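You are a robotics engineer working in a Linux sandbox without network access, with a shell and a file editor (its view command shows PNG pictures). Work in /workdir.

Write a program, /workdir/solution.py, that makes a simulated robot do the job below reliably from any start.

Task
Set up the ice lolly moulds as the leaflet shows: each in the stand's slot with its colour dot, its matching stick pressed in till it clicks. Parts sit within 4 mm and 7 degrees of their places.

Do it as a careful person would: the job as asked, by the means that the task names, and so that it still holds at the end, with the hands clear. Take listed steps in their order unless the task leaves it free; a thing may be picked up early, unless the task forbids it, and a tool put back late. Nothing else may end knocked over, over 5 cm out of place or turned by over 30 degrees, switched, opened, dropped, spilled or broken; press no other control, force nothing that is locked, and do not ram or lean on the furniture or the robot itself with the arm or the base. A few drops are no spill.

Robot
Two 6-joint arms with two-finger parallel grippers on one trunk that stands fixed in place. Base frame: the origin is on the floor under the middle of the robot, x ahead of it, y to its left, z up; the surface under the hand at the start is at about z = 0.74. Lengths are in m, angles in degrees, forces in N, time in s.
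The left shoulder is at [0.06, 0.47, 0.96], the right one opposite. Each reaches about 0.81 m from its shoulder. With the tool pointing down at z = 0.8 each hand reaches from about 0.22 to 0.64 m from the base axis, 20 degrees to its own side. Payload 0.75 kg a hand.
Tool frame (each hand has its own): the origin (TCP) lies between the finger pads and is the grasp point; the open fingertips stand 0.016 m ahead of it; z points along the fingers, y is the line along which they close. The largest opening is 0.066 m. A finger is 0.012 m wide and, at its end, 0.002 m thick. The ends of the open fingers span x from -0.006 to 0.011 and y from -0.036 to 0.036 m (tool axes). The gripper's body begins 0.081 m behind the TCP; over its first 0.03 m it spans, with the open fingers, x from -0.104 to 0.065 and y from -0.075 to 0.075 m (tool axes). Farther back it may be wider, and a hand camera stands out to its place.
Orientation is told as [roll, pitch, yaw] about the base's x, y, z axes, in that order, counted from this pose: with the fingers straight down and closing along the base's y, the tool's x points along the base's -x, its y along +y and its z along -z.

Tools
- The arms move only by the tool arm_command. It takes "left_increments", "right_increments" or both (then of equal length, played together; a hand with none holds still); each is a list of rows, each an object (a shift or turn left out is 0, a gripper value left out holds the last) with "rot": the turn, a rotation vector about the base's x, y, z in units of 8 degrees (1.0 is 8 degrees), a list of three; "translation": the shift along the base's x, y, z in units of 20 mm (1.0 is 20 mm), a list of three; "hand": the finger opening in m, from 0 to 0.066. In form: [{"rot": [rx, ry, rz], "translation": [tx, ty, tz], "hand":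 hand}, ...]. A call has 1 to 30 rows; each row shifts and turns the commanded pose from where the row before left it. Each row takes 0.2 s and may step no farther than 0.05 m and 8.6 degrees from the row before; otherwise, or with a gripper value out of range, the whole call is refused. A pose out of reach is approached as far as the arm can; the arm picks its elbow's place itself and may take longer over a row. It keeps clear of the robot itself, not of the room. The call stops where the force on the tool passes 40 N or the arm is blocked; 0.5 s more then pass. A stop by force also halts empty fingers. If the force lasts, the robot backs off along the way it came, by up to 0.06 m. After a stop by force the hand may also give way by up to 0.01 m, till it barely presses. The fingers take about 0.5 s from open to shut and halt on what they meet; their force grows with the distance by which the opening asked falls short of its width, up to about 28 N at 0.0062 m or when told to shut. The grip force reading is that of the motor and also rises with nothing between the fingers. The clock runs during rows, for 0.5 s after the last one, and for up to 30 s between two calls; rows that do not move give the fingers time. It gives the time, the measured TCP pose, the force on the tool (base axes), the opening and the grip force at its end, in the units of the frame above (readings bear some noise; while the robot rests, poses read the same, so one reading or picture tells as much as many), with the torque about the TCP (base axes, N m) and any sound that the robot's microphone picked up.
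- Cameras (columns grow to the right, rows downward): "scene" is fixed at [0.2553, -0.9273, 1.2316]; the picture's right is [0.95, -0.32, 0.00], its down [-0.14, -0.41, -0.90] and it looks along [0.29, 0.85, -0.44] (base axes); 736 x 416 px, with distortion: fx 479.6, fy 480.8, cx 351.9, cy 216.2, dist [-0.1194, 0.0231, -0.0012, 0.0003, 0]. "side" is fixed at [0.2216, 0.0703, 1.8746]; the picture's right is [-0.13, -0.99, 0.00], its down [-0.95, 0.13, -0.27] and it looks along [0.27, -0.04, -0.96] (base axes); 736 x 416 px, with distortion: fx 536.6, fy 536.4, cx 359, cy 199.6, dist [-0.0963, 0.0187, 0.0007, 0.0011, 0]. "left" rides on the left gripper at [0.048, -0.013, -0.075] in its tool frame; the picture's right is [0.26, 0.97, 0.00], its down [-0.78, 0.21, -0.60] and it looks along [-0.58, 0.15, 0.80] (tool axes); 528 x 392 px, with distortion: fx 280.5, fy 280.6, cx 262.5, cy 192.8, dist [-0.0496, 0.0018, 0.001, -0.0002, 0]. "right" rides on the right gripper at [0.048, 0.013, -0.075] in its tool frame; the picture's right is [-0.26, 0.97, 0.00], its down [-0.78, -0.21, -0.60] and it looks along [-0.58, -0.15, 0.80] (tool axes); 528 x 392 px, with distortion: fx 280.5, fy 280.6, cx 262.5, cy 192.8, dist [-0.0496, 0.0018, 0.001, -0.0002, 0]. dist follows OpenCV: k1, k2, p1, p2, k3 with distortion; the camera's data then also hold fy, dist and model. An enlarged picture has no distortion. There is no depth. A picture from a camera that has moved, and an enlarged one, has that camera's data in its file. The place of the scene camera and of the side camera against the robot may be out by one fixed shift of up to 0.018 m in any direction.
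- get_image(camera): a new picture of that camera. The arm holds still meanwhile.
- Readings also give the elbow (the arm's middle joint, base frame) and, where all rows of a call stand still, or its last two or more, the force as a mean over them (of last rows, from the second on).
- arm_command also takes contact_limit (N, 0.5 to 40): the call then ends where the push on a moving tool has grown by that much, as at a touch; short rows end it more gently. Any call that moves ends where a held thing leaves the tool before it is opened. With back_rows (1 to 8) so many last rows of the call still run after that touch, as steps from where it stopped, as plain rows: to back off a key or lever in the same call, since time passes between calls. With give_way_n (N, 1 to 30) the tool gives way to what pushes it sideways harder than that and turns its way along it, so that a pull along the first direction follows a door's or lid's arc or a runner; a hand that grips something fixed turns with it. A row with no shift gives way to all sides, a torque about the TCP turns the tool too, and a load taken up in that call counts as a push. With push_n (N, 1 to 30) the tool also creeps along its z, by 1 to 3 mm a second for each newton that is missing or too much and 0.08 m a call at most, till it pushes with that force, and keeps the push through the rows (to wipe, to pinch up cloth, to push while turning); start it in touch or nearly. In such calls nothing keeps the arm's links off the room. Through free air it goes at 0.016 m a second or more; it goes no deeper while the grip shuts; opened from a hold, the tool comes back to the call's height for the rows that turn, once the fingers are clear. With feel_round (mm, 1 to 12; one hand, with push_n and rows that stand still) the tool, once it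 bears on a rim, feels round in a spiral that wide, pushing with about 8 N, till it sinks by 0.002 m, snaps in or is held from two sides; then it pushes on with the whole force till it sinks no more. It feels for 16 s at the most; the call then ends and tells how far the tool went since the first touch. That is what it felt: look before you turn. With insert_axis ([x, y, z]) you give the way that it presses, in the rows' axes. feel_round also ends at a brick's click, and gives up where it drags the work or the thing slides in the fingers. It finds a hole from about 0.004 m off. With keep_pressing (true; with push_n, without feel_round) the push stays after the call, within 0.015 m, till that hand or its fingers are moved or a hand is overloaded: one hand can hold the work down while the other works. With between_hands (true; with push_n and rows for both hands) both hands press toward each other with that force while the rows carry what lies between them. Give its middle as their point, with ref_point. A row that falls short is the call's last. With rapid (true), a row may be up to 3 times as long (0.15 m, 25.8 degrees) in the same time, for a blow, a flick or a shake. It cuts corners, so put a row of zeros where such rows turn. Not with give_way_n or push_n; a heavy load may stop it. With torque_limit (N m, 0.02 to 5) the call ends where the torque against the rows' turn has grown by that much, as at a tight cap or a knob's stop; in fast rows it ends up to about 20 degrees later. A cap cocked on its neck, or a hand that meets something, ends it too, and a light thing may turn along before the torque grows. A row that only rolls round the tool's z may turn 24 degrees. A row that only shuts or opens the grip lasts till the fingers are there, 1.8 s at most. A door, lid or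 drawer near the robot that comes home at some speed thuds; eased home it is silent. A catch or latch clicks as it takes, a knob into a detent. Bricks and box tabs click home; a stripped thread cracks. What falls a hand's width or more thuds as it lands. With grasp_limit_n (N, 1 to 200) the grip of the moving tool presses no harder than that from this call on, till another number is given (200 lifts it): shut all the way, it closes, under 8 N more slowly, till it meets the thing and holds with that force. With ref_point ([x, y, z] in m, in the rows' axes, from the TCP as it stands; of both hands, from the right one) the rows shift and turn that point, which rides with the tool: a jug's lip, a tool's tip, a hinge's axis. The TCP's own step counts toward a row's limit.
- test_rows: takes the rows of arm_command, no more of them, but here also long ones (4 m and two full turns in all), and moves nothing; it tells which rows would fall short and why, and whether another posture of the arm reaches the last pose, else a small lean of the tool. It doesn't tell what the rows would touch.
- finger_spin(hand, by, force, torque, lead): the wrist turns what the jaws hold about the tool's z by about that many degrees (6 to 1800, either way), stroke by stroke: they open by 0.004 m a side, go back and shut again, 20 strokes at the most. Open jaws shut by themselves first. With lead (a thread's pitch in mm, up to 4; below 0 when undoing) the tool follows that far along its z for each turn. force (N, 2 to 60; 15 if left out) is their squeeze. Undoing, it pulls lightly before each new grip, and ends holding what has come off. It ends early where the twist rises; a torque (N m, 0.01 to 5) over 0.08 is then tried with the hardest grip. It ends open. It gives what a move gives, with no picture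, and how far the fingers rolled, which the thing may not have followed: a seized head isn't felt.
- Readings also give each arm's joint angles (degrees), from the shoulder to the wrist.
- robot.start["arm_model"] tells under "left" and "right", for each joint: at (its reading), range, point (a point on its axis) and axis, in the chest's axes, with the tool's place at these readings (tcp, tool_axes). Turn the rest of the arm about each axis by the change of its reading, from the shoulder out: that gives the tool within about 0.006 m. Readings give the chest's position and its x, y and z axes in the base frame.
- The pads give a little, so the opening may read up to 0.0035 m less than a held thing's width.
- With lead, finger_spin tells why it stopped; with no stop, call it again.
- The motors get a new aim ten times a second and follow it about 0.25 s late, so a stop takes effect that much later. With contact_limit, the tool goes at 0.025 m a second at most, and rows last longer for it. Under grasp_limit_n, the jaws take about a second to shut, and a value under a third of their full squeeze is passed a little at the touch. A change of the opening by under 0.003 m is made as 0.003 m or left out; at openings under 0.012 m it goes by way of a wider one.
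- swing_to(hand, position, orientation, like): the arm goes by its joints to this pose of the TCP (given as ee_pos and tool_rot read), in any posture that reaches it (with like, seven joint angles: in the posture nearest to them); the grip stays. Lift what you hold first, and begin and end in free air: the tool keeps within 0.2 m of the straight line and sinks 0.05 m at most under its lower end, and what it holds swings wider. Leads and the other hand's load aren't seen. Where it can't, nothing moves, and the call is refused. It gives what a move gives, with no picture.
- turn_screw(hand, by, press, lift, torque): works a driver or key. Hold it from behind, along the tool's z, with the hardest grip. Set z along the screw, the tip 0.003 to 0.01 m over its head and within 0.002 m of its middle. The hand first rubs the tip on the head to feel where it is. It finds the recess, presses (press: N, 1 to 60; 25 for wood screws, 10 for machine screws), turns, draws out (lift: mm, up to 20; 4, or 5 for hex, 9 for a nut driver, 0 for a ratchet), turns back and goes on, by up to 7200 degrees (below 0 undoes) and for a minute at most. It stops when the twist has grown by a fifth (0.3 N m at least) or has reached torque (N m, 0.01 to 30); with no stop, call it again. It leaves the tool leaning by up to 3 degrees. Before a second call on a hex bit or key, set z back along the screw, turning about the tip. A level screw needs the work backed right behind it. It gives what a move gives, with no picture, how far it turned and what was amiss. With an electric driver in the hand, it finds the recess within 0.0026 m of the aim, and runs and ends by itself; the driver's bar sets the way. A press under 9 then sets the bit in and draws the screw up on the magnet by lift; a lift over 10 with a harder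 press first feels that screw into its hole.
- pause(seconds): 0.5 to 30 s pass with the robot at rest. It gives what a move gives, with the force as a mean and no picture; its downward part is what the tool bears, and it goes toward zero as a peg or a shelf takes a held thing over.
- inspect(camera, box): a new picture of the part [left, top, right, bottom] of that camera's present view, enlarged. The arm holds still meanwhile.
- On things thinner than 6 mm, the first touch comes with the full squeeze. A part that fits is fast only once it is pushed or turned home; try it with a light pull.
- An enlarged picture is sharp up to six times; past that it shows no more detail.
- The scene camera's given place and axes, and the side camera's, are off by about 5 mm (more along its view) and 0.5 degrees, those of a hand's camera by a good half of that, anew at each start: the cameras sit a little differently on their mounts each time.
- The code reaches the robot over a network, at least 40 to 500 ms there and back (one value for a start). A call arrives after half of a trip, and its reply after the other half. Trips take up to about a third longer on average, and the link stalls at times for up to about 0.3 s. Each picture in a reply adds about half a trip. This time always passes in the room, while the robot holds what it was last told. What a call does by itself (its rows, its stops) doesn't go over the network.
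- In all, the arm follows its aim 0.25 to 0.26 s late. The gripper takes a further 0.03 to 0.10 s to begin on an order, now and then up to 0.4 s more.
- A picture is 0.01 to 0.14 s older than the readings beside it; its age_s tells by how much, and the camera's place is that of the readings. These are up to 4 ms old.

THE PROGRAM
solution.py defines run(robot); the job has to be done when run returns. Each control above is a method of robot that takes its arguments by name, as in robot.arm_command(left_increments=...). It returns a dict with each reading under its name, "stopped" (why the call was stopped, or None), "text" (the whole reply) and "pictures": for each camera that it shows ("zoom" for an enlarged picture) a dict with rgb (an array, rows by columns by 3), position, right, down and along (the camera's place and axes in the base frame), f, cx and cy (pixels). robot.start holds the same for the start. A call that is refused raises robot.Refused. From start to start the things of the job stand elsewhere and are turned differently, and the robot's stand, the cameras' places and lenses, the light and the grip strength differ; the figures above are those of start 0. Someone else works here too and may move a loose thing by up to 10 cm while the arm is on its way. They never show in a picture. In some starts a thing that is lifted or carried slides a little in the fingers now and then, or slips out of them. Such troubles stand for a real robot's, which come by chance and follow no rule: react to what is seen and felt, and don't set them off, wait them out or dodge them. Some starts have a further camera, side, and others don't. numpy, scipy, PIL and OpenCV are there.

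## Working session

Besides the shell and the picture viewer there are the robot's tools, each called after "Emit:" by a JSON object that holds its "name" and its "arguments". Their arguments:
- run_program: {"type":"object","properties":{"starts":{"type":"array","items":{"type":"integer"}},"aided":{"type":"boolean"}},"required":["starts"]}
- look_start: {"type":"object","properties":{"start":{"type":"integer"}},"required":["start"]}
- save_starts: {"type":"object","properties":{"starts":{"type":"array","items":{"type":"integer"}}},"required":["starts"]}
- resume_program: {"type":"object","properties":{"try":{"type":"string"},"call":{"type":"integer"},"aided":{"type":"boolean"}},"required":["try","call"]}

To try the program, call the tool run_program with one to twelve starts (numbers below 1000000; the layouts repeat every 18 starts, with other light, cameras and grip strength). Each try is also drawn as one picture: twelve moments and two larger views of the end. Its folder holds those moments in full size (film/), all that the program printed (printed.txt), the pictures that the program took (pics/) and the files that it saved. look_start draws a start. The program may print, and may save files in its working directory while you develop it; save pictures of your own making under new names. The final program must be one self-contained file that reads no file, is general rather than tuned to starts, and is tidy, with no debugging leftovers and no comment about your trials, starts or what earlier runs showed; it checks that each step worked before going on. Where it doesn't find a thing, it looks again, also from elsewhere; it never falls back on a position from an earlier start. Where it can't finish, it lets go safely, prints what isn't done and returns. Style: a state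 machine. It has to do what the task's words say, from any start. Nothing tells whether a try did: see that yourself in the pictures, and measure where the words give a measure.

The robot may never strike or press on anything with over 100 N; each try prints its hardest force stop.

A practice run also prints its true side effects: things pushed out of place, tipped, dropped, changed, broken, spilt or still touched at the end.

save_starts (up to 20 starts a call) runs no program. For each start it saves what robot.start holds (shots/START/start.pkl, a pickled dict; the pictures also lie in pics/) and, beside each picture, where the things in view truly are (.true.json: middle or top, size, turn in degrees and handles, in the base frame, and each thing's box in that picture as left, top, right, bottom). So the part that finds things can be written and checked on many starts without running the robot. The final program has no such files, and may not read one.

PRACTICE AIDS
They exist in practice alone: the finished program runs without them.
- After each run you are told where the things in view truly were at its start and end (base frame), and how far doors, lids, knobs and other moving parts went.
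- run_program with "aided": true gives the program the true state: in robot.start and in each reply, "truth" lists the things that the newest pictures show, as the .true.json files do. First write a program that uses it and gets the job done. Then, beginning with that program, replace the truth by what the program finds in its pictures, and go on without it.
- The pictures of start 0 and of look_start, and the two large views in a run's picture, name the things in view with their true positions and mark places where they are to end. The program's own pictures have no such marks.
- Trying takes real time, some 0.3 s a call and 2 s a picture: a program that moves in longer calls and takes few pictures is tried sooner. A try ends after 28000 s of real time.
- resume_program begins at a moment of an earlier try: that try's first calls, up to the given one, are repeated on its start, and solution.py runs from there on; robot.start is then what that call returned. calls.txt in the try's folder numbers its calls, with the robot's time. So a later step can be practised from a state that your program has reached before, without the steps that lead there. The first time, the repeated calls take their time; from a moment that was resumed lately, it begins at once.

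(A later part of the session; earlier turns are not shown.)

```bash
cd /workdir; cat parts/70_planner.py parts/75_travel.py
```

```text
# ---------------------------------------------------------------- grasps and plans

STANDOFF = 0.05
MOVE_COST = 8.0
HOPELESS = 6 * MOVE_COST
PLAY = 0.014
SEAT_PLAY = 0.008
# Height above its place at which a part is just clear of what it goes into.
ENTRY = {"mould": 0.047, "stick": 0.060}
# Name, height along the part, how far the pinch may lie off that height, width, thickness (mm) and cost.
FEATURES = {"mould": (("top", 23, 7, 46, 30.5, 0), ("middle", 0, 12, 44, 28, 0.5)),
            "stick": (("handle", 27, 8, 22, 10, 0), ("blade", -29, 11, 10.5, 3, 0), ("flange", 7, 0, 51.6, 35.6, 2))}


@dataclass
class Grasp:
    """Where the tool is in the part's frame and what it pinches; one grasp or a stack of them."""
    T: np.ndarray
    feature: np.ndarray
    width: np.ndarray
    cost: np.ndarray

    def __getitem__(self, which):
        return Grasp(self.T[which], self.feature[which], self.width[which], self.cost[which])

    def opening(self, play=PLAY):
        return np.minimum(self.width + play, WIDE_OPEN)

    def fits(self, kind, gap):
        return clearance(placed(self.T, hand_balls("left", self.opening(0.008))), part_boxes(kind, np.eye(4)), -1) > gap


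def grasp_grid(kind, slides, azimuths, skews, leans):
    """Pinches of each feature, slid along it, turned about it, skewed against it and leaning from its axis."""
    feature, slide, azimuth, skew, lean, roll = np.meshgrid(range(len(FEATURES[kind])), slides, azimuths, skews, leans,
                                                            (0, 180), indexing="ij")
    name, height, slack, long, short, cost = (np.array(column)[feature] for column in zip(*FEATURES[kind]))
    R = about(2, azimuth) @ about(0, skew) @ aim(0, lean, roll)
    across = np.abs(R[..., 1])
    width = ((short * across[..., 0]) ** 1.25 + (long * across[..., 1]) ** 1.25) ** 0.8 + 12 * across[..., 2]
    cost = cost + np.abs(slide) + np.abs(wrapped(4 * azimuth)) / 50 + np.abs(skew) / 5
    grasps = Grasp(pose(R, ((height + slide * slack) * MM)[..., None] * UP - R @ PINCH), name, width * MM, cost)
    return grasps[(width < 57) & ((slack > 0) | (slide == 0))]


def grasp_of(arm):
    """The grasp in which the arm holds its part, as a stack of one."""
    T = inverse(arm.in_hand)
    pinched = apply(T, PINCH[None])[0, 2] / MM
    feature = min(FEATURES[arm.held.kind], key=lambda feature: abs(pinched - feature[1]) - feature[2])[0]
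    return Grasp(T[None], np.array([feature]), np.array([arm.opening + 0.001]), np.zeros(1))


@dataclass
class Reach:
    """A tool pose at which an arm takes a part, and the direction from which it comes there."""
    cost: float
    arm: Arm
    grasp: Grasp
    T: np.ndarray
    away: np.ndarray
    opening: float

    def off(self, distance=STANDOFF):
        return shifted(self.T, distance * self.away)


@dataclass
class Outlook:
    """Costs still to come for a part: per hand and square grasp while it is held, and per stop on the table."""
    holding: dict
    stops: np.ndarray
    lying: np.ndarray


def backed(T, distance=STANDOFF):
    return shifted(T, -distance * T[..., :3, 2])


def lean_of(T):
    return np.arccos(np.clip(-T[..., 2, 2], -1, 1)) / DEG


def strain(q):
    """Cost of a posture: it grows near the ends of the joints' travel and is infinite beyond them."""
    low, high = np.array([-100, -60, 20, -155, 8, -171]), np.array([130, 66, 150, 155, 121, 171])
    room = np.minimum(q - low, high - q) / [20, 8, 16, 40, 16, 18]
    cost = 3 * np.square(np.maximum(1 - room, 0)).sum(-1) + 0.4 * np.square(q[..., 5] / 180)
    return np.where((room > 0).all(-1), cost, np.inf)


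def crowding(gap, least=0.001):
    return np.where(gap > least, 6 * np.square(np.maximum(1 - gap / 0.010, 0)), np.inf)


def hold_costs(arm, tools, openings, boxes, floor=TABLE, least=0.001, away=None, lift=0.03):
    """Cost of having the open fingers at each tool pose and of coming and going there."""
    shape, tools = tools.shape[:-2], tools.reshape(-1, 4, 4)
    openings = np.broadcast_to(openings, shape).ravel()
    away = -tools[:, :3, 2] if away is None else np.broadcast_to(away, (len(tools), 3))
    costs = np.where(lean_of(tools) < 76, np.square(lean_of(tools) / 60), np.inf)
    for shift in (0 * away, STANDOFF * away, 0 * away + lift * UP):
        able = np.isfinite(costs)
        costs[able] += strain(arm.joints(shifted(tools[able], shift[able]))) / 2
    gaps = np.full(len(costs), np.inf)
    for distance in (0, 0.02, STANDOFF):
        able = np.isfinite(costs) & (gaps > least)
        there = placed(shifted(tools[able], distance * away[able]), hand_balls(arm.hand, openings[able]))
        gaps[able] = np.minimum(gaps[able], clearance(there, boxes, floor - 0.004, 0.01))
    return (costs + crowding(gaps, least)).reshape(shape)


def tools_for(poses, grasps):
    """Tool poses [pose, half turn of the part, grasp]."""
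    return poses[:, None, None] @ HALF_TURN[:, None] @ grasps.T


def best_of(costs):
    return np.unravel_index(np.argmin(costs), costs.shape)


class Planner:
    """Chooses grasps, and the stops on the table or in the air that lead from them to a part's place."""

    def __init__(self, world, arms):
        self.world, self.arms = world, arms
        self.square, self.skewed, self.nearest = {}, {}, {}
        for kind in SOLIDS:
            square = grasp_grid(kind, [0], (0, 90), [0], range(0, 171, 10))
            square = square[square.fits(kind, 0.0025)]
            skewed = grasp_grid(kind, (0, -1, 1), np.arange(0, 180, 7.5), range(-30, 31, 10), range(0, 171, 5))
            turns = (HALF_TURN[:, None] @ square.T)[..., :3, :3].reshape(2, -1, 9).astype(np.float32)
            likeness = (turns @ skewed.T[:, :3, :3].reshape(-1, 9).T.astype(np.float32)).max(0)
            self.nearest[kind] = np.where(square.feature[:, None] == skewed.feature, likeness, -9).argmax(0)
            self.square[kind], self.skewed[kind] = square, skewed
        sticks = self.square["stick"]
        self.takes = sticks[(sticks.feature == "handle") & (lean_of(sticks.T) < 46)]
        turns = about(2, np.arange(0, 360, 30))[:, None, None] @ about(1, np.arange(15, 180, 25))[:, None] @ about(
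            2, np.arange(0, 180, 30))
        places = np.array(list(itertools.product((0.31, 0.37), (-0.08, 0, 0.08), (0.87, 0.93))))
        self.meetings = pose(turns.reshape(-1, 1, 3, 3), places).reshape(-1, 4, 4)
        self.taking = {hand: self.air_costs(arm, self.takes) for hand, arm in arms.items()}
        self.passing = {hand: np.array([self.pass_costs(arm, sticks[[k]]).min((0, 1, 2))
                                        for k in np.flatnonzero(sticks.feature == "blade")])
                        for hand, arm in arms.items()}

    def air_costs(self, arm, grasps):
        """Costs [meeting, half turn, grasp] of holding a stick at the meeting poses."""
        tools = tools_for(self.meetings, grasps)
        costs = np.where(lean_of(tools) < 100, 10 * (tools[..., 2, 3] - 0.83), np.inf)
        for way in (tools, backed(tools, 0.08)):
            able = np.isfinite(costs)
            costs[able] += strain(arm.joints(way[able])) / 2
            able = np.isfinite(costs)
            body = placed(way[able], SHUT_HANDS[arm.hand][~IN_FINGER])
            costs[able] += crowding(clearance(body, [BENCH], TABLE + 0.02) / 2)
        return costs

    def pass_costs(self, giver, grasp):
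        """Costs [meeting, giver's half turn, taker's half turn, take] of handing a stick to the other arm."""
        taker = OTHER[giver.hand]
        giving = placed(HALF_TURN[:, None] @ grasp.T, hand_balls(giver.hand, grasp.opening()))
        near = crowding(gap_between(giving, placed(self.takes.T, hand_balls(taker, self.takes.opening()))) / 2.5)
        return self.air_costs(giver, grasp)[..., None] + self.taking[taker][:, None] + near[[[0, 1], [1, 0]]]

    def lay_costs(self, arm, part, poses, grasps, play=PLAY, lift=0.03):
        """Costs [pose, half turn, grasp] of taking or leaving the part at these poses."""
        return hold_costs(arm, tools_for(poses, grasps), grasps.opening(play), self.world.boxes(part),
                          lift=lift) + grasps.cost / 2

    def seat_costs(self, arm, part, grasps):
        """Costs [half turn, grasp] of putting the part in its place."""
        costs = self.lay_costs(arm, part, self.world.goal(part)[None], grasps, SEAT_PLAY, ENTRY[part.kind])[0]
        if part.kind == "stick":
            leans = lean_of(grasps.T)
            costs += np.where((grasps.feature == "handle") & (leans < 59), np.square(leans / 25), np.inf)
        return costs

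    def onward_costs(self, giver, part):
        """For each take, the cost of seating a stick that the other arm has taken from this one."""
        return self.seat_costs(self.arms[OTHER[giver.hand]], part, self.takes).min(0)

    def finish_costs(self, arm, part):
        """For each square grasp, the cost of finishing the part without setting it down."""
        grasps = self.square[part.kind]
        costs = self.seat_costs(arm, part, grasps).min(0)
        if part.kind == "stick":
            costs[grasps.feature == "blade"] = (self.passing[arm.hand] + self.onward_costs(arm, part)).min(1)
        return costs

    def stops(self, part):
        """Poses at which the part could be set down on the free table in front."""
        places = np.array(list(itertools.product((0.27, 0.32, 0.37), np.linspace(-0.28, 0.28, 9), [0])))
        turns = [about(2, np.arange(0, 360, 30)) @ RESTS[part.kind]["flat"]]
        if part.kind == "mould":
            turns.append(about(2, np.arange(0, 180, 15)))
        poses = resting(part.kind, np.vstack(turns)[:, None], places).reshape(-1, 4, 4)
        return poses[clearance(placed(poses, part_balls(part.kind)), self.world.boxes(part), 0) > 0.02]

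    def outlook(self, part, due=True):
        """What lies ahead for a part; one that is not due yet has to be set down first."""
        stops = self.stops(part)
        finish = {hand: self.finish_costs(arm, part) for hand, arm in self.arms.items()}
        there = {hand: self.lay_costs(arm, part, stops, self.square[part.kind]).min(1)
                 for hand, arm in self.arms.items()}
        holding = finish
        for _ in range(4):
            lying = MOVE_COST + np.minimum(*[(there[hand] + holding[hand]).min(1) for hand in HANDS])
            laying = {hand: (there[hand] + lying[:, None]).min(0, initial=np.inf) for hand in HANDS}
            holding = {hand: np.minimum(finish[hand], laying[hand]) for hand in HANDS}
        return Outlook(holding if due else laying, stops, lying)

    def pick(self, part, outlook, boxes, hands=HANDS):
        """The best way to pick the part up, or None. Grasps are looked at in the order of their promise."""
        grasps, floor, best = self.skewed[part.kind], min(lowest(part.kind, part.T), TABLE + 0.008), None
        for arm in map(self.arms.get, hands):
            promise = grasps.cost + np.minimum(outlook.holding[arm.hand], HOPELESS)[self.nearest[part.kind]]
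            for batch in np.array_split(np.argsort(promise), len(promise) // 1500):
                if best and promise[batch[0]] >= best.cost:
                    break
                some = grasps[batch]
                tools = tools_for(part.T[None], some)[0]
                for away, play, surcharge in ((None, PLAY, 0), (UP, PLAY, 1), (None, 0.008, 2)):
                    costs = hold_costs(arm, tools, some.opening(play), boxes, floor, -0.006, away)
                    able = np.isfinite(costs).any(0)
                    costs[:, able] += np.where(some[able].fits(part.kind, 0.0005), 0, np.inf)
                    costs += promise[batch] + surcharge
                    turn, k = best_of(costs)
                    if costs[turn, k] < (best.cost if best else np.inf):
                        T = tools[turn, k]
                        best = Reach(costs[turn, k], arm, some[k], T, -T[:3, 2] if away is None else away,
                                     some[k].opening(play))
        return best

    def hemmed_in(self):
        """Loose sticks that will be much harder to get at once the stand is filled."""
        world, found = self.world, []
        for part in world.loose():
            if part.kind == "stick" and clearance(placed(part.T, part_balls("stick")), [world.stand_box()], 0, 1) < 0.13:
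                filled = [piece for other in world.parts.values() if other is not part
                          for piece in part_boxes(other.kind, world.goal(other))]
                outlook = self.outlook(part)
                now, later = (self.pick(part, outlook, world.boxes(part) + more) for more in ([], filled))
                if now and (not later or later.cost > now.cost + MOVE_COST):
                    found.append(part)
        return found

    def meeting(self, giver):
        """The best free handover of the stick in the giver's hand: cost, giver's pose, take in the stick's frame."""
        part, grasp, taker = giver.held, grasp_of(giver), self.arms[OTHER[giver.hand]]
        costs, boxes = self.pass_costs(giver, grasp) + self.onward_costs(giver, part), self.world.boxes(part)
        for index in np.argsort(costs, None)[:min(300, np.isfinite(costs).sum())]:
            meeting, given, taken, take = np.unravel_index(index, costs.shape)
            stick, take = self.meetings[meeting] @ HALF_TURN[given], HALF_TURN[given ^ taken] @ self.takes.T[take]
            giving = arm_balls(giver, giver.joints(stick @ grasp.T[0]))
            taking = arm_balls(taker, taker.joints(np.array([stick @ take, backed(stick @ take, 0.08)])), 0.03)
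            if min(clearance(giving, boxes), clearance(taking, boxes).min(), gap_between(giving, taking[1])) > 0.015:
                return costs.flat[index], stick @ grasp.T[0], take
        return np.inf, None, None

    def way_out(self, arm):
        """Tool poses that bring the part just gripped clear of its surroundings."""
        T, part = arm.T, arm.held
        if (T @ arm.in_hand)[2, 2] > 0.9:
            ways = [[0.06 * UP + inward * unit((shoulder(arm.hand) - T[:3, 3]) * [1, 1, 0])] for inward in (0, 0.012)]
        else:
            ways = [[0.05 * UP], [-0.05 * T[:3, 2] + 0.01 * UP]]
            ways += [[out + rise * UP, out + 0.05 * UP] for radius in (0.015, 0.03, 0.06, 0.09)
                     for out in circle(radius) for rise in (0.002, radius / 3)]

        def trouble(way):
            marks = np.vstack([np.zeros(3), way])
            steps = np.vstack([np.linspace(a, b, 9)[1:] for a, b in zip(marks, marks[1:])])
            q = arm.joints(shifted(T, steps))
            if not np.isfinite(strain(q[-1])) or np.isnan(q).any():
                return np.inf
            rubbing = np.maximum(0.004 - clearance(arm_balls(arm, q), self.world.boxes(part), 0, 0.004), 0)
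            lengths = np.linalg.norm(np.diff(np.vstack([marks[0], steps]), axis=0), axis=1)
            return lengths @ (1 + np.square(rubbing / 0.002)) + 10 * rubbing[-1]

        return [shifted(T, step) for step in min(ways, key=trouble)]


# ---------------------------------------------------------------- getting about

def home_of(arm):
    return arm.joints(pose(aim(-20 * SIDE[arm.hand], 20), (0.33, 0.40 * SIDE[arm.hand], 1.05)))


def joint_leg(arm, start, end):
    """Joint angles on the straight way between two postures, about one row apart."""
    tools = arm.pose_at(np.linspace(start, end, 9))
    steps = np.array([apart(A, B) for A, B in zip(tools, tools[1:])]).max(0) * 8
    count = int(max(steps[0] / (30 if arm.held else 40), steps[1] / 7.5, np.abs(end - start).max() / 9)) + 1
    return np.linspace(start, end, count + 1)[1:]


def sight_line(arm, R):
    """The direction in which the hand's camera sees past its fingertips when the tool is turned by R."""
    return R @ arm.mount[:3, :3] @ unit(np.array([0, -0.4, 1]))


class Navigator:
    """Finds and follows ways through free air."""

    def __init__(self, world, arms):
        self.world, self.arms = world, arms

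    def gaps(self, arm, q, opening=None):
        """Gap between the arm at joint angles q and everything else, the other arm included."""
        balls, other = arm_balls(arm, q, opening), self.arms[OTHER[arm.hand]]
        gaps = clearance(balls, self.world.boxes(arm.held, other.held), TABLE, 0.04)
        near = np.linalg.norm(arm.pose_at(q)[..., :3, 3] - other.T[:3, 3], axis=-1) < 0.55
        if near.any():
            gaps[near] = np.minimum(gaps[near], gap_between(balls[near][..., ::2, :], arm_balls(other, other.q)[::2]))
        return gaps

    def exits(self, arm, q):
        """Postures through which the arm might leave this one."""
        T = arm.pose_at(q)
        inward = unit((shoulder(arm.hand) - T[:3, 3]) * [1, 1, 0])
        poses = [shifted(T, 0.05 * UP), shifted(backed(T, 0.06), 0.02 * UP), shifted(T, 0.12 * UP + 0.02 * inward),
                 shifted(backed(T, 0.07), 0.09 * UP), shifted(T, 0.2 * UP + 0.08 * inward)]
        options = arm.joints(np.array(poses))
        return [q] + [option for option in options if np.isfinite(strain(option)) and np.abs(option - q).max() < 70]

    def route(self, arm, goal, opening):
        """Legs that keep clear of what is known, and high over the table where they are far from both ends."""
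        def room_at(q):
            return np.array([self.gaps(arm, q, opening), clearance(arm_balls(arm, q, opening), [], TABLE, 1) / 3])

        ends = np.array([arm.q, goal])
        room_at_ends, places, spare = room_at(ends), arm.pose_at(ends)[:, :3, 3], {}

        def room(start, end):
            key = (start.tobytes(), end.tobytes())
            if key not in spare:
                q = np.linspace(start, end, 2 * len(joint_leg(arm, start, end)) + 3)
                away = np.linalg.norm(arm.pose_at(q)[:, None, :3, 3] - places, axis=-1)
                wanted = np.minimum((room_at_ends[:, None] - 0.003 + 0.12 * away).min(-1), 0.025)
                spare[key] = (room_at(q) - wanted).min()
            return spare[key]

        ways = [[arm.q, out, *via, into, goal] for via in ([], [home_of(arm)])
                for out in self.exits(arm, arm.q) for into in self.exits(arm, goal)]
        ways = [[(a, b) for a, b in zip(way, way[1:]) if a is not b] for way in ways]
        ways.sort(key=lambda way: sum(np.abs(b - a).max() + 5 for a, b in way))
        for tolerance in (0, 0.005, 0.012):
            for way in ways:
                if all(room(a, b) > -tolerance for a, b in way):
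                    return [joint_leg(arm, a, b) for a, b in way]
        raise Setback(f"the {arm.hand} arm finds no free way")

    def travel(self, arm, goal, opening=None):
        """Go to a posture or a tool pose."""
        goal = arm.joints(goal) if goal.ndim == 2 else goal
        if np.isnan(goal).any():
            raise Setback(f"the {arm.hand} arm cannot reach there")
        arm.follow(self.route(arm, goal, opening), opening)
        arm.trim(goal, 0.4)

    def make_room_for(self, arm):
        self.park(self.arms[OTHER[arm.hand]])

    def park(self, arm):
        if np.abs(arm.q - home_of(arm)).max() > 6:
            self.travel(arm, home_of(arm))

    def vantage(self, arm, T, points, opening, part):
        """A free posture near the tool pose T from which the camera looks down on the most of the points."""
        across = np.arange(-0.06, 0.061, 0.02)
        offsets = np.array(list(itertools.product(across, across, (0, 0.025, 0.05))))
        turns = np.array([(0, 0), (0, 20), (0, -20), (0, 40), (0, -40), (20, 0), (-20, 0)])
        tools = T @ pose(about(0, turns[:, 0]) @ about(1, turns[:, 1]))
        q = arm.joints(shifted(tools[:, None], offsets))
        costs = 0.05 * strain(q) + 2.5 * np.linalg.norm(offsets, axis=1) + 0.005 * np.abs(turns).sum(1)[:, None]
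        q, costs = q[np.isfinite(costs)], costs[np.isfinite(costs)]
        if not len(q):
            raise Setback(f"the {arm.hand} arm cannot reach there")
        eyes = arm.camera_at(q)[:, :3, 3]
        clear = arm.sees(q, points, opening) & ~blocked(eyes, points, self.world.boxes(part, arm.held))
        merit = (clear * ramp(unit(eyes[:, None] - points)[..., 2], 0.35, 0.7)).mean(1) - costs
        return q[np.argmax(merit + 100 * np.minimum(self.gaps(arm, q, opening), 0.012))]

    def viewpoints(self, arm, target):
        """Free postures from which the hand's camera has the target above its fingertips: postures, eyes, costs."""
        toward, distances = heading(target - shoulder(arm.hand)), np.array([0.19, 0.24, 0.30])
        R = np.array([aim(toward + swing, lean, roll) for swing in range(-75, 76, 25) for lean in range(0, 71, 14)
                      for roll in range(-135, 136, 45)])
        eyes = target - distances[:, None, None] * sight_line(arm, R)
        q = arm.joints(pose(R, eyes - R @ arm.mount[:3, 3])).reshape(-1, 6)
        costs = strain(q) + np.abs(q - arm.q).max(-1) / 150 + 0.4 * np.repeat(np.arange(len(distances)), len(R))
        able = np.isfinite(costs)
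        q, eyes, costs = q[able], eyes.reshape(-1, 3)[able], costs[able]
        costs += 4 * blocked(eyes, target + circle(0.015, 4), self.world.fixtures()).mean(1)
        free = (self.gaps(arm, q, WIDE_OPEN) > 0.03) & (arm.pose_at(q)[:, 2, 3] > TABLE + 0.07)
        return q[free], eyes[free], costs[free]
```

```bash
cd /workdir; cat parts/80_scout.py parts/65_finding.py
```

```text
# ---------------------------------------------------------------- looking about

# Tool poses of the left arm (x, y, azimuth, lean, roll) from which its camera covers its half of the table.
SWEEP = ((0.32, 0.35, -45, 45, -135), (0.56, 0.45, 0, 30, -135), (0.62, 0.35, 0, 30, -135),
         (0.56, 0.25, -20, 45, -135), (0.52, 0.08, -45, 45, -135), (0.38, 0.15, -45, 30, -135),
         (0.32, 0.05, -45, 30, -135))
# Views of the stand by the left arm: place along it, azimuth, lean, roll and distance.
STAND_VIEWS = ((0.04, -10, 30, -90, 0.27), (0.06, -15, 25, 0, 0.25), (0.06, -30, 30, 30, 0.28))
LOOKALIKES = pose(np.array([about(2, 90), about(1, 180), about(1, 180) @ about(2, 90)]))
# Ways in which a part can lie between the fingers.
PINCHED = [pose(about(1, swing), PINCH) @ pose(about(2, roll), (x, 0, z)) for swing in range(0, 360, 15)
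           for roll in (0, 90) for x in (-0.008, 0, 0.008) for z in np.arange(-0.036, 0.04, 0.009)]


def corners(shape, T):
    return apply(T, np.vstack([solid[::len(solid) // 12] for solid in SHAPES[shape]]))


class Scout:
    """Keeps the picture of the world true, with the hands' cameras."""

    def __init__(self, world, arms, navigator):
        self.world, self.arms, self.navigator = world, arms, navigator

    def view(self, arm, goal):
        self.navigator.travel(arm, goal, None if arm.held else WIDE_OPEN)
        return arm.look()

    def view_of(self, arm, part, points, near):
        """A picture of these points of the part, and round it, from somewhere near that tool pose."""
        return self.view(arm, self.navigator.vantage(arm, near, points, arm.opening if arm.held else WIDE_OPEN, part))

    def sweep(self, arm):
        side = SIDE[arm.hand]
        self.navigator.make_room_for(arm)
        return [self.view(arm, pose(aim(azimuth * side, lean, roll * side), (x, y * side, 1.1)))
                for x, y, azimuth, lean, roll in SWEEP]

    def stand_views(self, arm, middle):
        side, shots = SIDE[arm.hand], []
        self.navigator.make_room_for(arm)
        for along, azimuth, lean, roll, distance in STAND_VIEWS:
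            R = aim(azimuth * side, lean, roll * side)
            eye = middle + [0, along * side, 0] - distance * sight_line(arm, R)
            T = pose(R, np.maximum(eye - R @ arm.mount[:3, 3], [-1, -1, 0.92]))
            if np.isfinite(strain(arm.joints(T))):
                shots.append(self.view(arm, T))
        return shots

    def survey(self):
        """Look over the whole table, calibrate the arms on the stand and find everything."""
        world, shots = self.world, []
        for arm in self.arms.values():
            shots += self.sweep(arm)
            arm.balance(shots[-len(SWEEP):])
            places = [place for shot in shots for _, place in dot_row(shot)]
            if places:
                shots += self.stand_views(arm, np.mean(places, 0) - [DOT_OFFSET, 0, 0])
        row = max(map(dot_row, shots[::-1]), key=len)
        if len(row) < 6:
            raise Setback("the stand's dots are not to be seen")
        world.order = [colour for colour, _ in row]
        world.stand = calibrate(self.arms.values(), shots, world.order, stand_from(row, world.order))
        self.find_fixtures(shots)
        for colour in HUES:
            for kind, T in find_pair(shots, world, colour).items():
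                world.parts[kind, colour].T = T

    def find_fixtures(self, shots):
        world = self.world
        world.drainer, world.heaps = find_drainer(shots), find_heaps(shots)
        world.leaflet = find_leaflet(shots, world.stand)

    def stand_seen(self, shot):
        """Correct the pose of the stand from one picture, if it is about where it was thought to be."""
        world, prior = self.world, belief((4, 4, 2), (0.6, 0.6, 1.5))
        fit = stand_fit(shot, world.order, levelled(world.stand, STAND_TOP), prior, wide=True)
        if fit.support < 35 or not dots_near(shot, world.order, fit.T, 0.002):
            return False
        world.move_stand(fit.T)
        return True

    def find_stand(self):
        """Look for the stand anew, first where it was and then over the whole table."""
        world, arms = self.world, [arm for arm in self.arms.values() if not arm.held]
        for look in (lambda arm: self.stand_views(arm, world.stand[:3, 3]), self.sweep):
            for arm in arms:
                shot = max(look(arm), key=lambda shot: len(dot_row(shot)), default=None)
                if shot and dot_row(shot):
                    world.move_stand(stand_from(dot_row(shot), world.order))
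                    self.stand_seen(shot)
                    return
        raise Setback("the stand is not to be seen")

    def apart_from_partner(self, shot, part):
        """The shot, allowing for the other part of that colour if that one is in the stand or in the hand."""
        partner = self.world.partner(part)
        if partner is shot.arm.held:
            return shot.with_twin(partner.kind, shot.arm.T @ shot.arm.in_hand)
        return shot.with_twin(partner.kind, partner.T) if partner.seated else shot

    def lying_fit(self, shot, part, starts, prior):
        shot = self.apart_from_partner(shot, part)
        return best_fit(shot, part.kind, part.colour, starts, prior, cover_for(shot, self.world, part.colour))

    def recognised(self, shot, part):
        """Correct the pose of a lying part from a picture of all of it, if that shows it as it was thought to lie."""
        prior = belief((6, 6, 3), (4, 4, 8))
        starts = [nudged(part.T, np.r_[shift, 0, 0, 0]) for shift in np.vstack([np.zeros(3), circle(8, 4)])]
        fit = self.lying_fit(shot, part, starts, prior)
        doubt = fit.score < 0.75 or self.lying_fit(shot, part, fit.T @ LOOKALIKES, prior).gain > fit.gain + 10
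        if fit.score < 0.6 or fit.length < 30 or (doubt and not part.studied):
            return False
        part.T = fit.T
        for other in self.world.loose():
            if other is not part and apart(other.T, part.T)[0] < 130 and shot.shows(corners(other.kind, other.T)).all():
                fit = self.lying_fit(shot, other, [other.T], prior)
                other.T = fit.T if fit.score > 0.8 and fit.length > 150 else other.T
        return True

    def still_there(self, shot, part):
        """Correct the pose of a lying part from close by, unless the picture speaks against its being there."""
        fit = self.lying_fit(shot, part, [part.T], belief((3, 3, 1.5), (1.5, 1.5, 4)))
        if fit.score > 0.6 and fit.length > 30 and np.less(apart(fit.T, part.T), (8, 12)).all():
            part.T = fit.T
            return True
        return fit.length < 60

    def seen_in_hand(self, shot, arm, spread=((4, 1.5, 4), (2.5, 8, 2.5))):
        """Correct the pose of the part in that arm's fingers; the spread is given in the tool's axes."""
        part, tool = arm.held, arm.T
        shot = self.apart_from_partner(shot, part)
        cover = hiding(shot, part.colour)

        def fit_from(in_hand):
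            prior = belief(*spread, tool[:3, :3], tool[:3, :3] @ (PINCH - in_hand[:3, 3]))
            return best_fit(shot, part.kind, part.colour, [tool @ in_hand], prior, cover)

        fit = fit_from(arm.in_hand)
        if fit.score < 0.8:
            proof = evidence(shot, part.colour, cover)
            guesses = sorted(PINCHED, key=lambda guess: -proof[shot.silhouette(SOLIDS[part.kind], tool @ guess)].sum())
            guesses = [shifted(arm.in_hand, slide * UP) for slide in (0.005, 0.01)] + unlike(guesses[:80], 10, 20)[:12]
            rivals = [rival for rival in map(fit_from, guesses) if rival.score > 0.7]
            fit = max([fit] + rivals, key=lambda rival: rival.gain - sum(mismatch(rival.T, tool @ arm.in_hand)) / 2)
        if fit.score < 0.6 or fit.length < 40:
            return False
        arm.in_hand = inverse(tool) @ fit.T
        return True

    def seen_in_slot(self, shot, part):
        """Correct the pose of a mould, or of a stick with its mould, that is in the stand."""
        goal, slot = self.world.goal(part), self.world.goal(self.world.parts["mould", part.colour])
        shot, prior = self.apart_from_partner(shot, part), belief((2, 2, 2), (3, 3, 3), lever=slot[:3, 3] - goal[:3, 3])
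        starts = [nudged(slot, (0, 0, 0, *tip, 0)) @ inverse(slot) @ goal
                  for tip in ((0, 0), (8, 0), (-8, 0), (0, 8), (0, -8))]
        fit = best_fit(shot, "seated " + part.kind, part.colour, starts, prior, hiding(shot, part.colour), goal)
        if fit.score < 0.65 or fit.length < 80:
            return False
        part.T = fit.T
        if part.kind == "stick":
            self.world.partner(part).T = fit.T @ inverse(STICK_IN_MOULD)
        return True

    def confirm(self, part):
        """Find the stand anew with a free hand and see whether the part is in its place there."""
        self.find_stand()
        place = self.world.goal(part)[:3, 3]
        arm = min((arm for arm in self.arms.values() if not arm.held), key=lambda arm: -SIDE[arm.hand] * place[1])
        if not any([self.seen_in_slot(shot, part) for shot in self.stand_views(arm, place)]):
            part.lose(self.world.goal(part))
            raise Setback(f"the {part} is not in its place")

    def study(self, part, place):
        """Look at a place from three sides and take the part's pose from that, if it lies there."""
        options = {arm: self.navigator.viewpoints(arm, place) for arm in self.arms.values() if not arm.held}
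        arm = max(options, key=lambda arm: np.exp(-options[arm][2]).sum())
        (q, eyes, costs), shots = options[arm], []
        self.navigator.make_room_for(arm)
        for _ in range(min(3, len(q))):
            best = costs.argmin()
            shots.append(self.apart_from_partner(self.view(arm, q[best]), part))
            costs = costs + 5 * np.exp(-np.square(np.linalg.norm(unit(eyes - place) - unit(eyes[best] - place), axis=1) / 0.5))
        found = sightings(shots, self.world, part.colour, thorough=True)
        for k, guess in enumerate(found):
            if guess.kind == part.kind and all(apart(other.T, guess.T)[0] > 30 for other in found[:k]):
                part.T, part.studied = guess.T, True
                return True
        return False

    def locate(self, part):
        """Look for a part: where it was last, then wherever its colour shows, then under the drainer."""
        world = self.world
        if part.last_place is not None and self.study(part, np.r_[part.last_place[:2], TABLE + 0.025]):
            return True
        shots = [shot for arm in self.arms.values() for shot in self.sweep(arm)]
        self.find_fixtures(shots)
        shots = [self.apart_from_partner(shot, part) for shot in shots]
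        leads = [guess.T[:3, 3] for guess in sightings(shots, world, part.colour) if guess.kind == part.kind][:2]
        leads += [shot.on_level(pixel, TABLE + 0.025) for shot, pixel in patches_of(shots, world, part.colour, 1)][:4]
        if world.drainer is not None:
            leads.append(world.drainer[:3, 3] - 0.04 * UP)
        return any(self.study(part, place) for k, place in enumerate(leads)
                   if all(np.linalg.norm(place - other) > 0.05 for other in leads[:k]))


# ---------------------------------------------------------------- finding things

CELL = 0.002
GRID = np.stack(np.meshgrid(np.arange(0.16, 0.90, CELL), np.arange(-0.72, 0.76, CELL), indexing="ij"), -1)
DRAINER_TOP = TABLE + 0.062
DRAINER_HOLES = np.array([(x, y) for x in (-0.0475, 0.0475) for y in (-0.072, 0, 0.072)])


def overhead(shot, image, height):
    """The image as seen on the level grid at that height, and where it can be trusted."""
    points = np.dstack([GRID, np.full(GRID.shape[:2], height)])
    pixels, steep = shot.project(points), unit(shot.T[:3, 3] - points)[..., 2] > 0.55
    return sample(image.astype(np.float32), pixels), shot.shows(points) & steep & (
        sample(grown(shot.blind, 2).astype(np.float32), pixels) < 0.5)


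def pooled(layers):
    """Mean of (values, trusted) layers; 0 where none is trusted."""
    return sum(values * trusted for values, trusted in layers) / np.maximum(sum(trusted for _, trusted in layers), 1)


def best_placing(score, points, weights, yaws, allowed):
    """The level pose at which the weighted points collect the most from the score grid: (sum, place, yaw)."""
    score, best = score.astype(np.float32), (-np.inf, None, None)
    size = int(np.linalg.norm(points, axis=1).max() / CELL) + 2
    for yaw in yaws:
        kernel = np.zeros((2 * size + 1,) * 2, np.float32)
        cells = np.round(points @ about(2, yaw)[:2, :2].T / CELL).astype(int) + size
        np.add.at(kernel, tuple(cells.T), weights)
        sums = np.where(allowed, cv2.filter2D(score, -1, kernel, borderType=cv2.BORDER_CONSTANT), -np.inf)
        cell = np.unravel_index(sums.argmax(), sums.shape)
        best = max(best, (sums[cell], GRID[cell], yaw), key=lambda found: found[0])
    return best


def find_drainer(shots):
    """Pose of the drainer's top from its six holes."""
    radius = np.linalg.norm(np.mgrid[-7:8, -7:8], axis=0) * CELL
    hole, around = [(mask / mask.sum()).astype(np.float32) for mask in (radius < 0.0058, np.abs(radius - 0.011) < 0.0022)]
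    layers = []
    for shot in shots:
        light, trusted = overhead(shot, np.log(shot.rgb.mean(2) + 0.03), DRAINER_TOP)
        grey = overhead(shot, shot.saturation < shot.wood_saturation - 0.17, DRAINER_TOP)[0] * trusted
        level = cv2.filter2D(light, -1, around)
        rough = np.sqrt(np.maximum(cv2.filter2D(light ** 2, -1, around) - level ** 2, 0))
        contrast = level - cv2.filter2D(light, -1, hole)
        plain = cv2.filter2D(grey, -1, around)
        layers.append((np.clip(contrast - 3 * rough, 0, 1) ** 0.5 * (plain > 0.85), plain > 0.85))
    score, everywhere = pooled(layers), np.ones(GRID.shape[:2], bool)
    _, _, yaw = best_placing(cv2.dilate(score, np.ones((2, 2))), DRAINER_HOLES, 1, range(-90, 90, 3), everywhere)
    total, place, yaw = best_placing(score, DRAINER_HOLES, 1, np.arange(yaw - 3, yaw + 3.1, 0.5), everywhere)
    return pose(about(2, yaw), (*place, DRAINER_TOP)) if total > 1.2 else None


def find_leaflet(shots, stand):
    """Pose of the middle of the leaflet's foot: the long edge behind the stand where wood gives way to paper."""
    paper = pooled([overhead(shot, 1 - 2 * ramp(shot.saturation, shot.wood_saturation - 0.14, 0.1), TABLE)
                    for shot in shots])
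    points = np.stack(np.meshgrid(np.arange(-0.012, 0.013, 0.004), np.arange(-0.24, 0.241, 0.004)), -1).reshape(-1, 2)
    points = points[np.abs(points[:, 0]) > 0.001]
    weights = np.where((points[:, 0] > 0) & (np.abs(points[:, 1]) < 0.21), 1, -1) / len(points)
    behind = (GRID[..., 0] > stand[0, 3] + 0.09) & (np.abs(GRID[..., 1] - stand[1, 3]) < 0.25)
    total, place, yaw = best_placing(paper, points, weights, np.arange(-15, 16, 1.5), behind)
    return pose(about(2, yaw), (*place, TABLE)) if total > 0.4 else None


def find_heaps(shots):
    """Boxes round big coloured things such as folded clothes."""
    def vivid(shot):
        return (shot.saturation > shot.wood_saturation + 0.17) | (
            (np.abs(wrapped(shot.hue - 30)) > 30) & (shot.saturation > 0.35))

    mask = pooled([overhead(shot, vivid(shot), TABLE + 0.04) for shot in shots]) > 0.5
    mask = ~grown(~grown(mask, 2), 20)
    heaps = []
    for contour in cv2.findContours(grown(mask, 18).astype(np.uint8), cv2.RETR_EXTERNAL, cv2.CHAIN_APPROX_NONE)[0]:
        centre, size, yaw = cv2.minAreaRect((GRID[contour[:, 0, 1], contour[:, 0, 0]] / MM).astype(np.float32))
        heaps.append(box(pose(about(2, yaw), (*np.array(centre) * MM, TABLE)), (0, 0, 21), (*np.array(size) / 2 + 4, 21)))
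    return heaps


def box_corners(T, half):
    return apply(T, np.array(list(itertools.product((-1, 1), repeat=3))) * half)


def cover_for(shot, world, colour):
    """Where a part of that colour could lie hidden: behind fingers, other parts, the stand or the drainer."""
    tops = world.drainer_boxes()[:3] + [box(world.stand, (0, 0, -2), (164, 42, 2))]
    return hiding(shot, colour) | shot.silhouette([box_corners(*top) for top in tops])


def rest_prior(kind, T, loose=1):
    """How far a part at rest may be from this pose."""
    if kind == "mould":
        return belief((25, 25, 5), (1.5 * loose, 1.5 * loose, 25))
    return belief((25, 25, 6), (6 * loose, 8 * loose, 25), about(2, heading(T[:, 2])))


USUAL_TURNS = [(kind, about(2, yaw) @ R) for kind in RESTS for R in RESTS[kind].values()
               for yaw in range(0, 180 if abs(R[2, 2]) > 0.99 else 360, 15)]
ODD_TURNS = [(kind, about(2, yaw) @ about(1, tilt) @ about(2, roll)) for kind in RESTS for yaw in range(0, 360, 20)
             for tilt in (20, 45, 65, 90, 115, 140) for roll in range(0, 180, 45)]


def patches_of(shots, world, colour, each=3):
    """Patches of that colour that could be a loose part, the plainest few for each place: (shot, pixel)."""
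    found = []
    for shot in shots:
        mask = grown(shot.own(colour) > 0.5, 1)
        if world.leaflet is not None:
            page = box(world.leaflet @ pose(about(1, 27)), (0, 0, 150), (0, 210, 130))
            mask &= ~shot.silhouette([box_corners(*page)])
        for heap in world.heaps:
            cloth = shot.silhouette([box_corners(*heap)])
            mask &= ~cloth | (2 * mask[cloth].sum() < cloth.sum())
        count, _, stats, centres = cv2.connectedComponentsWithStats(mask.astype(np.uint8))
        for pixels, centre in zip(stats[1:, 4], centres[1:]):
            place = shot.on_level(centre, TABLE + 0.025)
            area = pixels * (shot.local(place)[2] / shot.focal[0] / MM) ** 2
            if 200 < area < 40000 and pixels > 60 and 0.1 < place[0] < 0.88 and abs(place[1]) < 0.75:
                found.append((pixels * in_sight(shot, place + circle(0.04)).mean() ** 6, place, shot, centre))
    chosen = []
    for patch in sorted(found, key=lambda patch: -patch[0]):
        if sum(np.linalg.norm(patch[1] - other[1]) < 0.04 for other in chosen) < each:
            chosen.append(patch)
    return [patch[2:] for patch in chosen]


def floors_at(shot, pixel, world):
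    """Heights of the surfaces on which a part seen at that pixel could lie."""
    floors = [TABLE + 0.003]
    moulds = [part_boxes("mould", part.T)[0] for part in world.parts.values() if part.seated and part.kind == "mould"]
    for T, half in world.drainer_boxes()[:1] + world.heaps + [world.stand_box(), BENCH_TOP] + moulds:
        top = T[2, 3] + half[2]
        if (np.abs(apply(inverse(T), shot.on_level(pixel[None], top + 0.02)))[0, :2] < half[:2] + 0.01).all():
            floors.append(top)
    return np.unique(np.round(floors, 3))


def guesses_at(shot, pixel, proof, floor, turns, count):
    """For each kind, the poses on that floor whose outlines best fit the colour round the pixel: (kind, pose)."""
    per_metre = shot.focal[0] / shot.local(shot.on_level(pixel, floor + 0.025))[2]
    zoom, half, slack = min(1.0, 400 / per_metre), 30, 18
    warp = np.array([[zoom, 0, half + slack - zoom * pixel[0]], [0, zoom, half + slack - zoom * pixel[1]]])
    window = cv2.warpAffine(cv2.GaussianBlur(proof, (0, 0), 0.4 / zoom), warp, (2 * (half + slack) + 1,) * 2,
                            borderValue=-0.05)
    found = []
    for kind, R in turns:
        height = floor + (0.002 if kind == "stick" and R[2, 2] > 0.99 else -lowest(kind, pose(R)))
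        T = pose(R, shot.on_level(pixel, height))
        shape = draw(np.zeros((2 * half + 1,) * 2, np.uint8),
                     [(shot.project(apply(T, solid)) - pixel) * zoom + half for solid in SOLIDS[kind]])
        _, total, _, at = cv2.minMaxLoc(cv2.matchTemplate(window, shape.astype(np.float32), cv2.TM_CCORR))
        found.append((total, kind, pose(R, shot.on_level(pixel + (np.array(at) - slack) / zoom, height))))
    found.sort(key=lambda guess: -guess[0])
    return [(kind, T) for kind in RESTS
            for T in unlike([T for total, sort, T in found if sort == kind and total > 0][:12 * count], 99, 30)[:count]]


def like(T, reference):
    """T, or T after a half turn about its own axis, whichever is nearer to the reference."""
    return min(T @ HALF_TURN, key=lambda option: apart(option, reference)[1])


def mismatch(T, reference):
    return apart(like(T, reference), reference)


def unlike(poses, distance, angle):
    """The poses without those that are within this distance (mm) and angle (degrees) of an earlier one."""
    kept = []
    for T in poses:
        if all(np.greater(mismatch(T, other), (distance, angle)).any() for other in kept):
            kept.append(T)
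    return kept


@dataclass
class Sighting:
    kind: str
    T: np.ndarray
    gain: float = 0.0
    quality: float = 0.0


def weigh(views, colour, guess, loose):
    """Fit a resting part in every view (shot, cover) of it; pool the poses and see how much colour is explained."""
    slack, prior = np.diag([2.0] * 3 + [1.0] * 3) ** 2, rest_prior(guess.kind, guess.T, loose)
    information, pull, gain, quality = prior, np.zeros(6), 0.0, 0.0
    for shot, cover in views:
        fit = part_fit(shot, guess.kind, colour, guess.T, belief([4] * 3, [5] * 3) + prior, (6, 4, 3, 2), cover)
        gain += fit.gain
        if fit.score > 0.6:
            weight = fit.information @ np.linalg.inv(np.eye(6) + slack @ fit.information)
            information, pull = information + weight, pull + weight @ difference(fit.T, guess.T)
            quality = max(quality, fit.score * min(fit.length / 120, 1))
    return Sighting(guess.kind, nudged(guess.T, np.linalg.solve(information, pull)), gain / max(len(views), 1), quality)


def sightings(shots, world, colour, thorough=False):
    """The poses in which parts of that colour may be lying, judged by all the shots, the likeliest first."""
    covers = {shot: cover_for(shot, world, colour) for shot in shots}
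    turns, count, loose = (USUAL_TURNS + ODD_TURNS, 6, 3) if thorough else (USUAL_TURNS, 3, 1)
    guesses = []
    for shot, pixel in patches_of(shots, world, colour):
        proof = evidence(shot, colour, covers[shot])
        for floor in floors_at(shot, pixel, world):
            for kind, T in guesses_at(shot, pixel, proof, floor, turns, count):
                fit = part_fit(shot, kind, colour, T, rest_prior(kind, T, loose), (8, 5, 3, 2), covers[shot])
                if fit.score > 0.55 and all(kind != other.kind or np.greater(mismatch(fit.T, other.T), (8, 15)).any()
                                            for other in guesses):
                    guesses.append(Sighting(kind, fit.T))

    def views_of(T):
        showing = [shot for shot in shots if shot.shows(T[:3, 3], 0)]
        return [(shot, covers[shot]) for shot in sorted(showing, key=lambda s: apart(s.T, T)[0])[:5]]

    for keep in (None, 8):
        guesses = sorted((weigh(views_of(guess.T), colour, guess, loose) for guess in guesses[:keep]),
                         key=lambda guess: -guess.gain * guess.quality)
        best = [guess for k, guess in enumerate(guesses) if guess.gain > 0 and guess.quality > 0.4 and sum(
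            other.kind == guess.kind and apart(other.T, guess.T)[0] < 40 for other in guesses[:k]) < 2]
        guesses = best
    return guesses


def find_pair(shots, world, colour):
    """The mould and the stick of that colour that together explain the most: {kind: pose}."""
    found = [guess for guess in sightings(shots, world, colour) if guess.quality > 0.65]
    pairs = [pair for pair in itertools.combinations(found, 2)
             if pair[0].kind != pair[1].kind and apart(pair[0].T, pair[1].T)[0] > 30]
    best = max(pairs, key=lambda pair: sum(guess.gain * guess.quality for guess in pair), default=found[:1])
    return {guess.kind: guess.T for guess in best}


def stand_from(row, order):
    """The pose of the stand from a row of its dots."""
    places, dots = np.array([place for _, place in row]), DOTS[[order.index(colour) for colour, _ in row]]
    R = about(2, heading(places[-1] - places[0]))
    return pose(R, places.mean(0) - R @ dots.mean(0))
```

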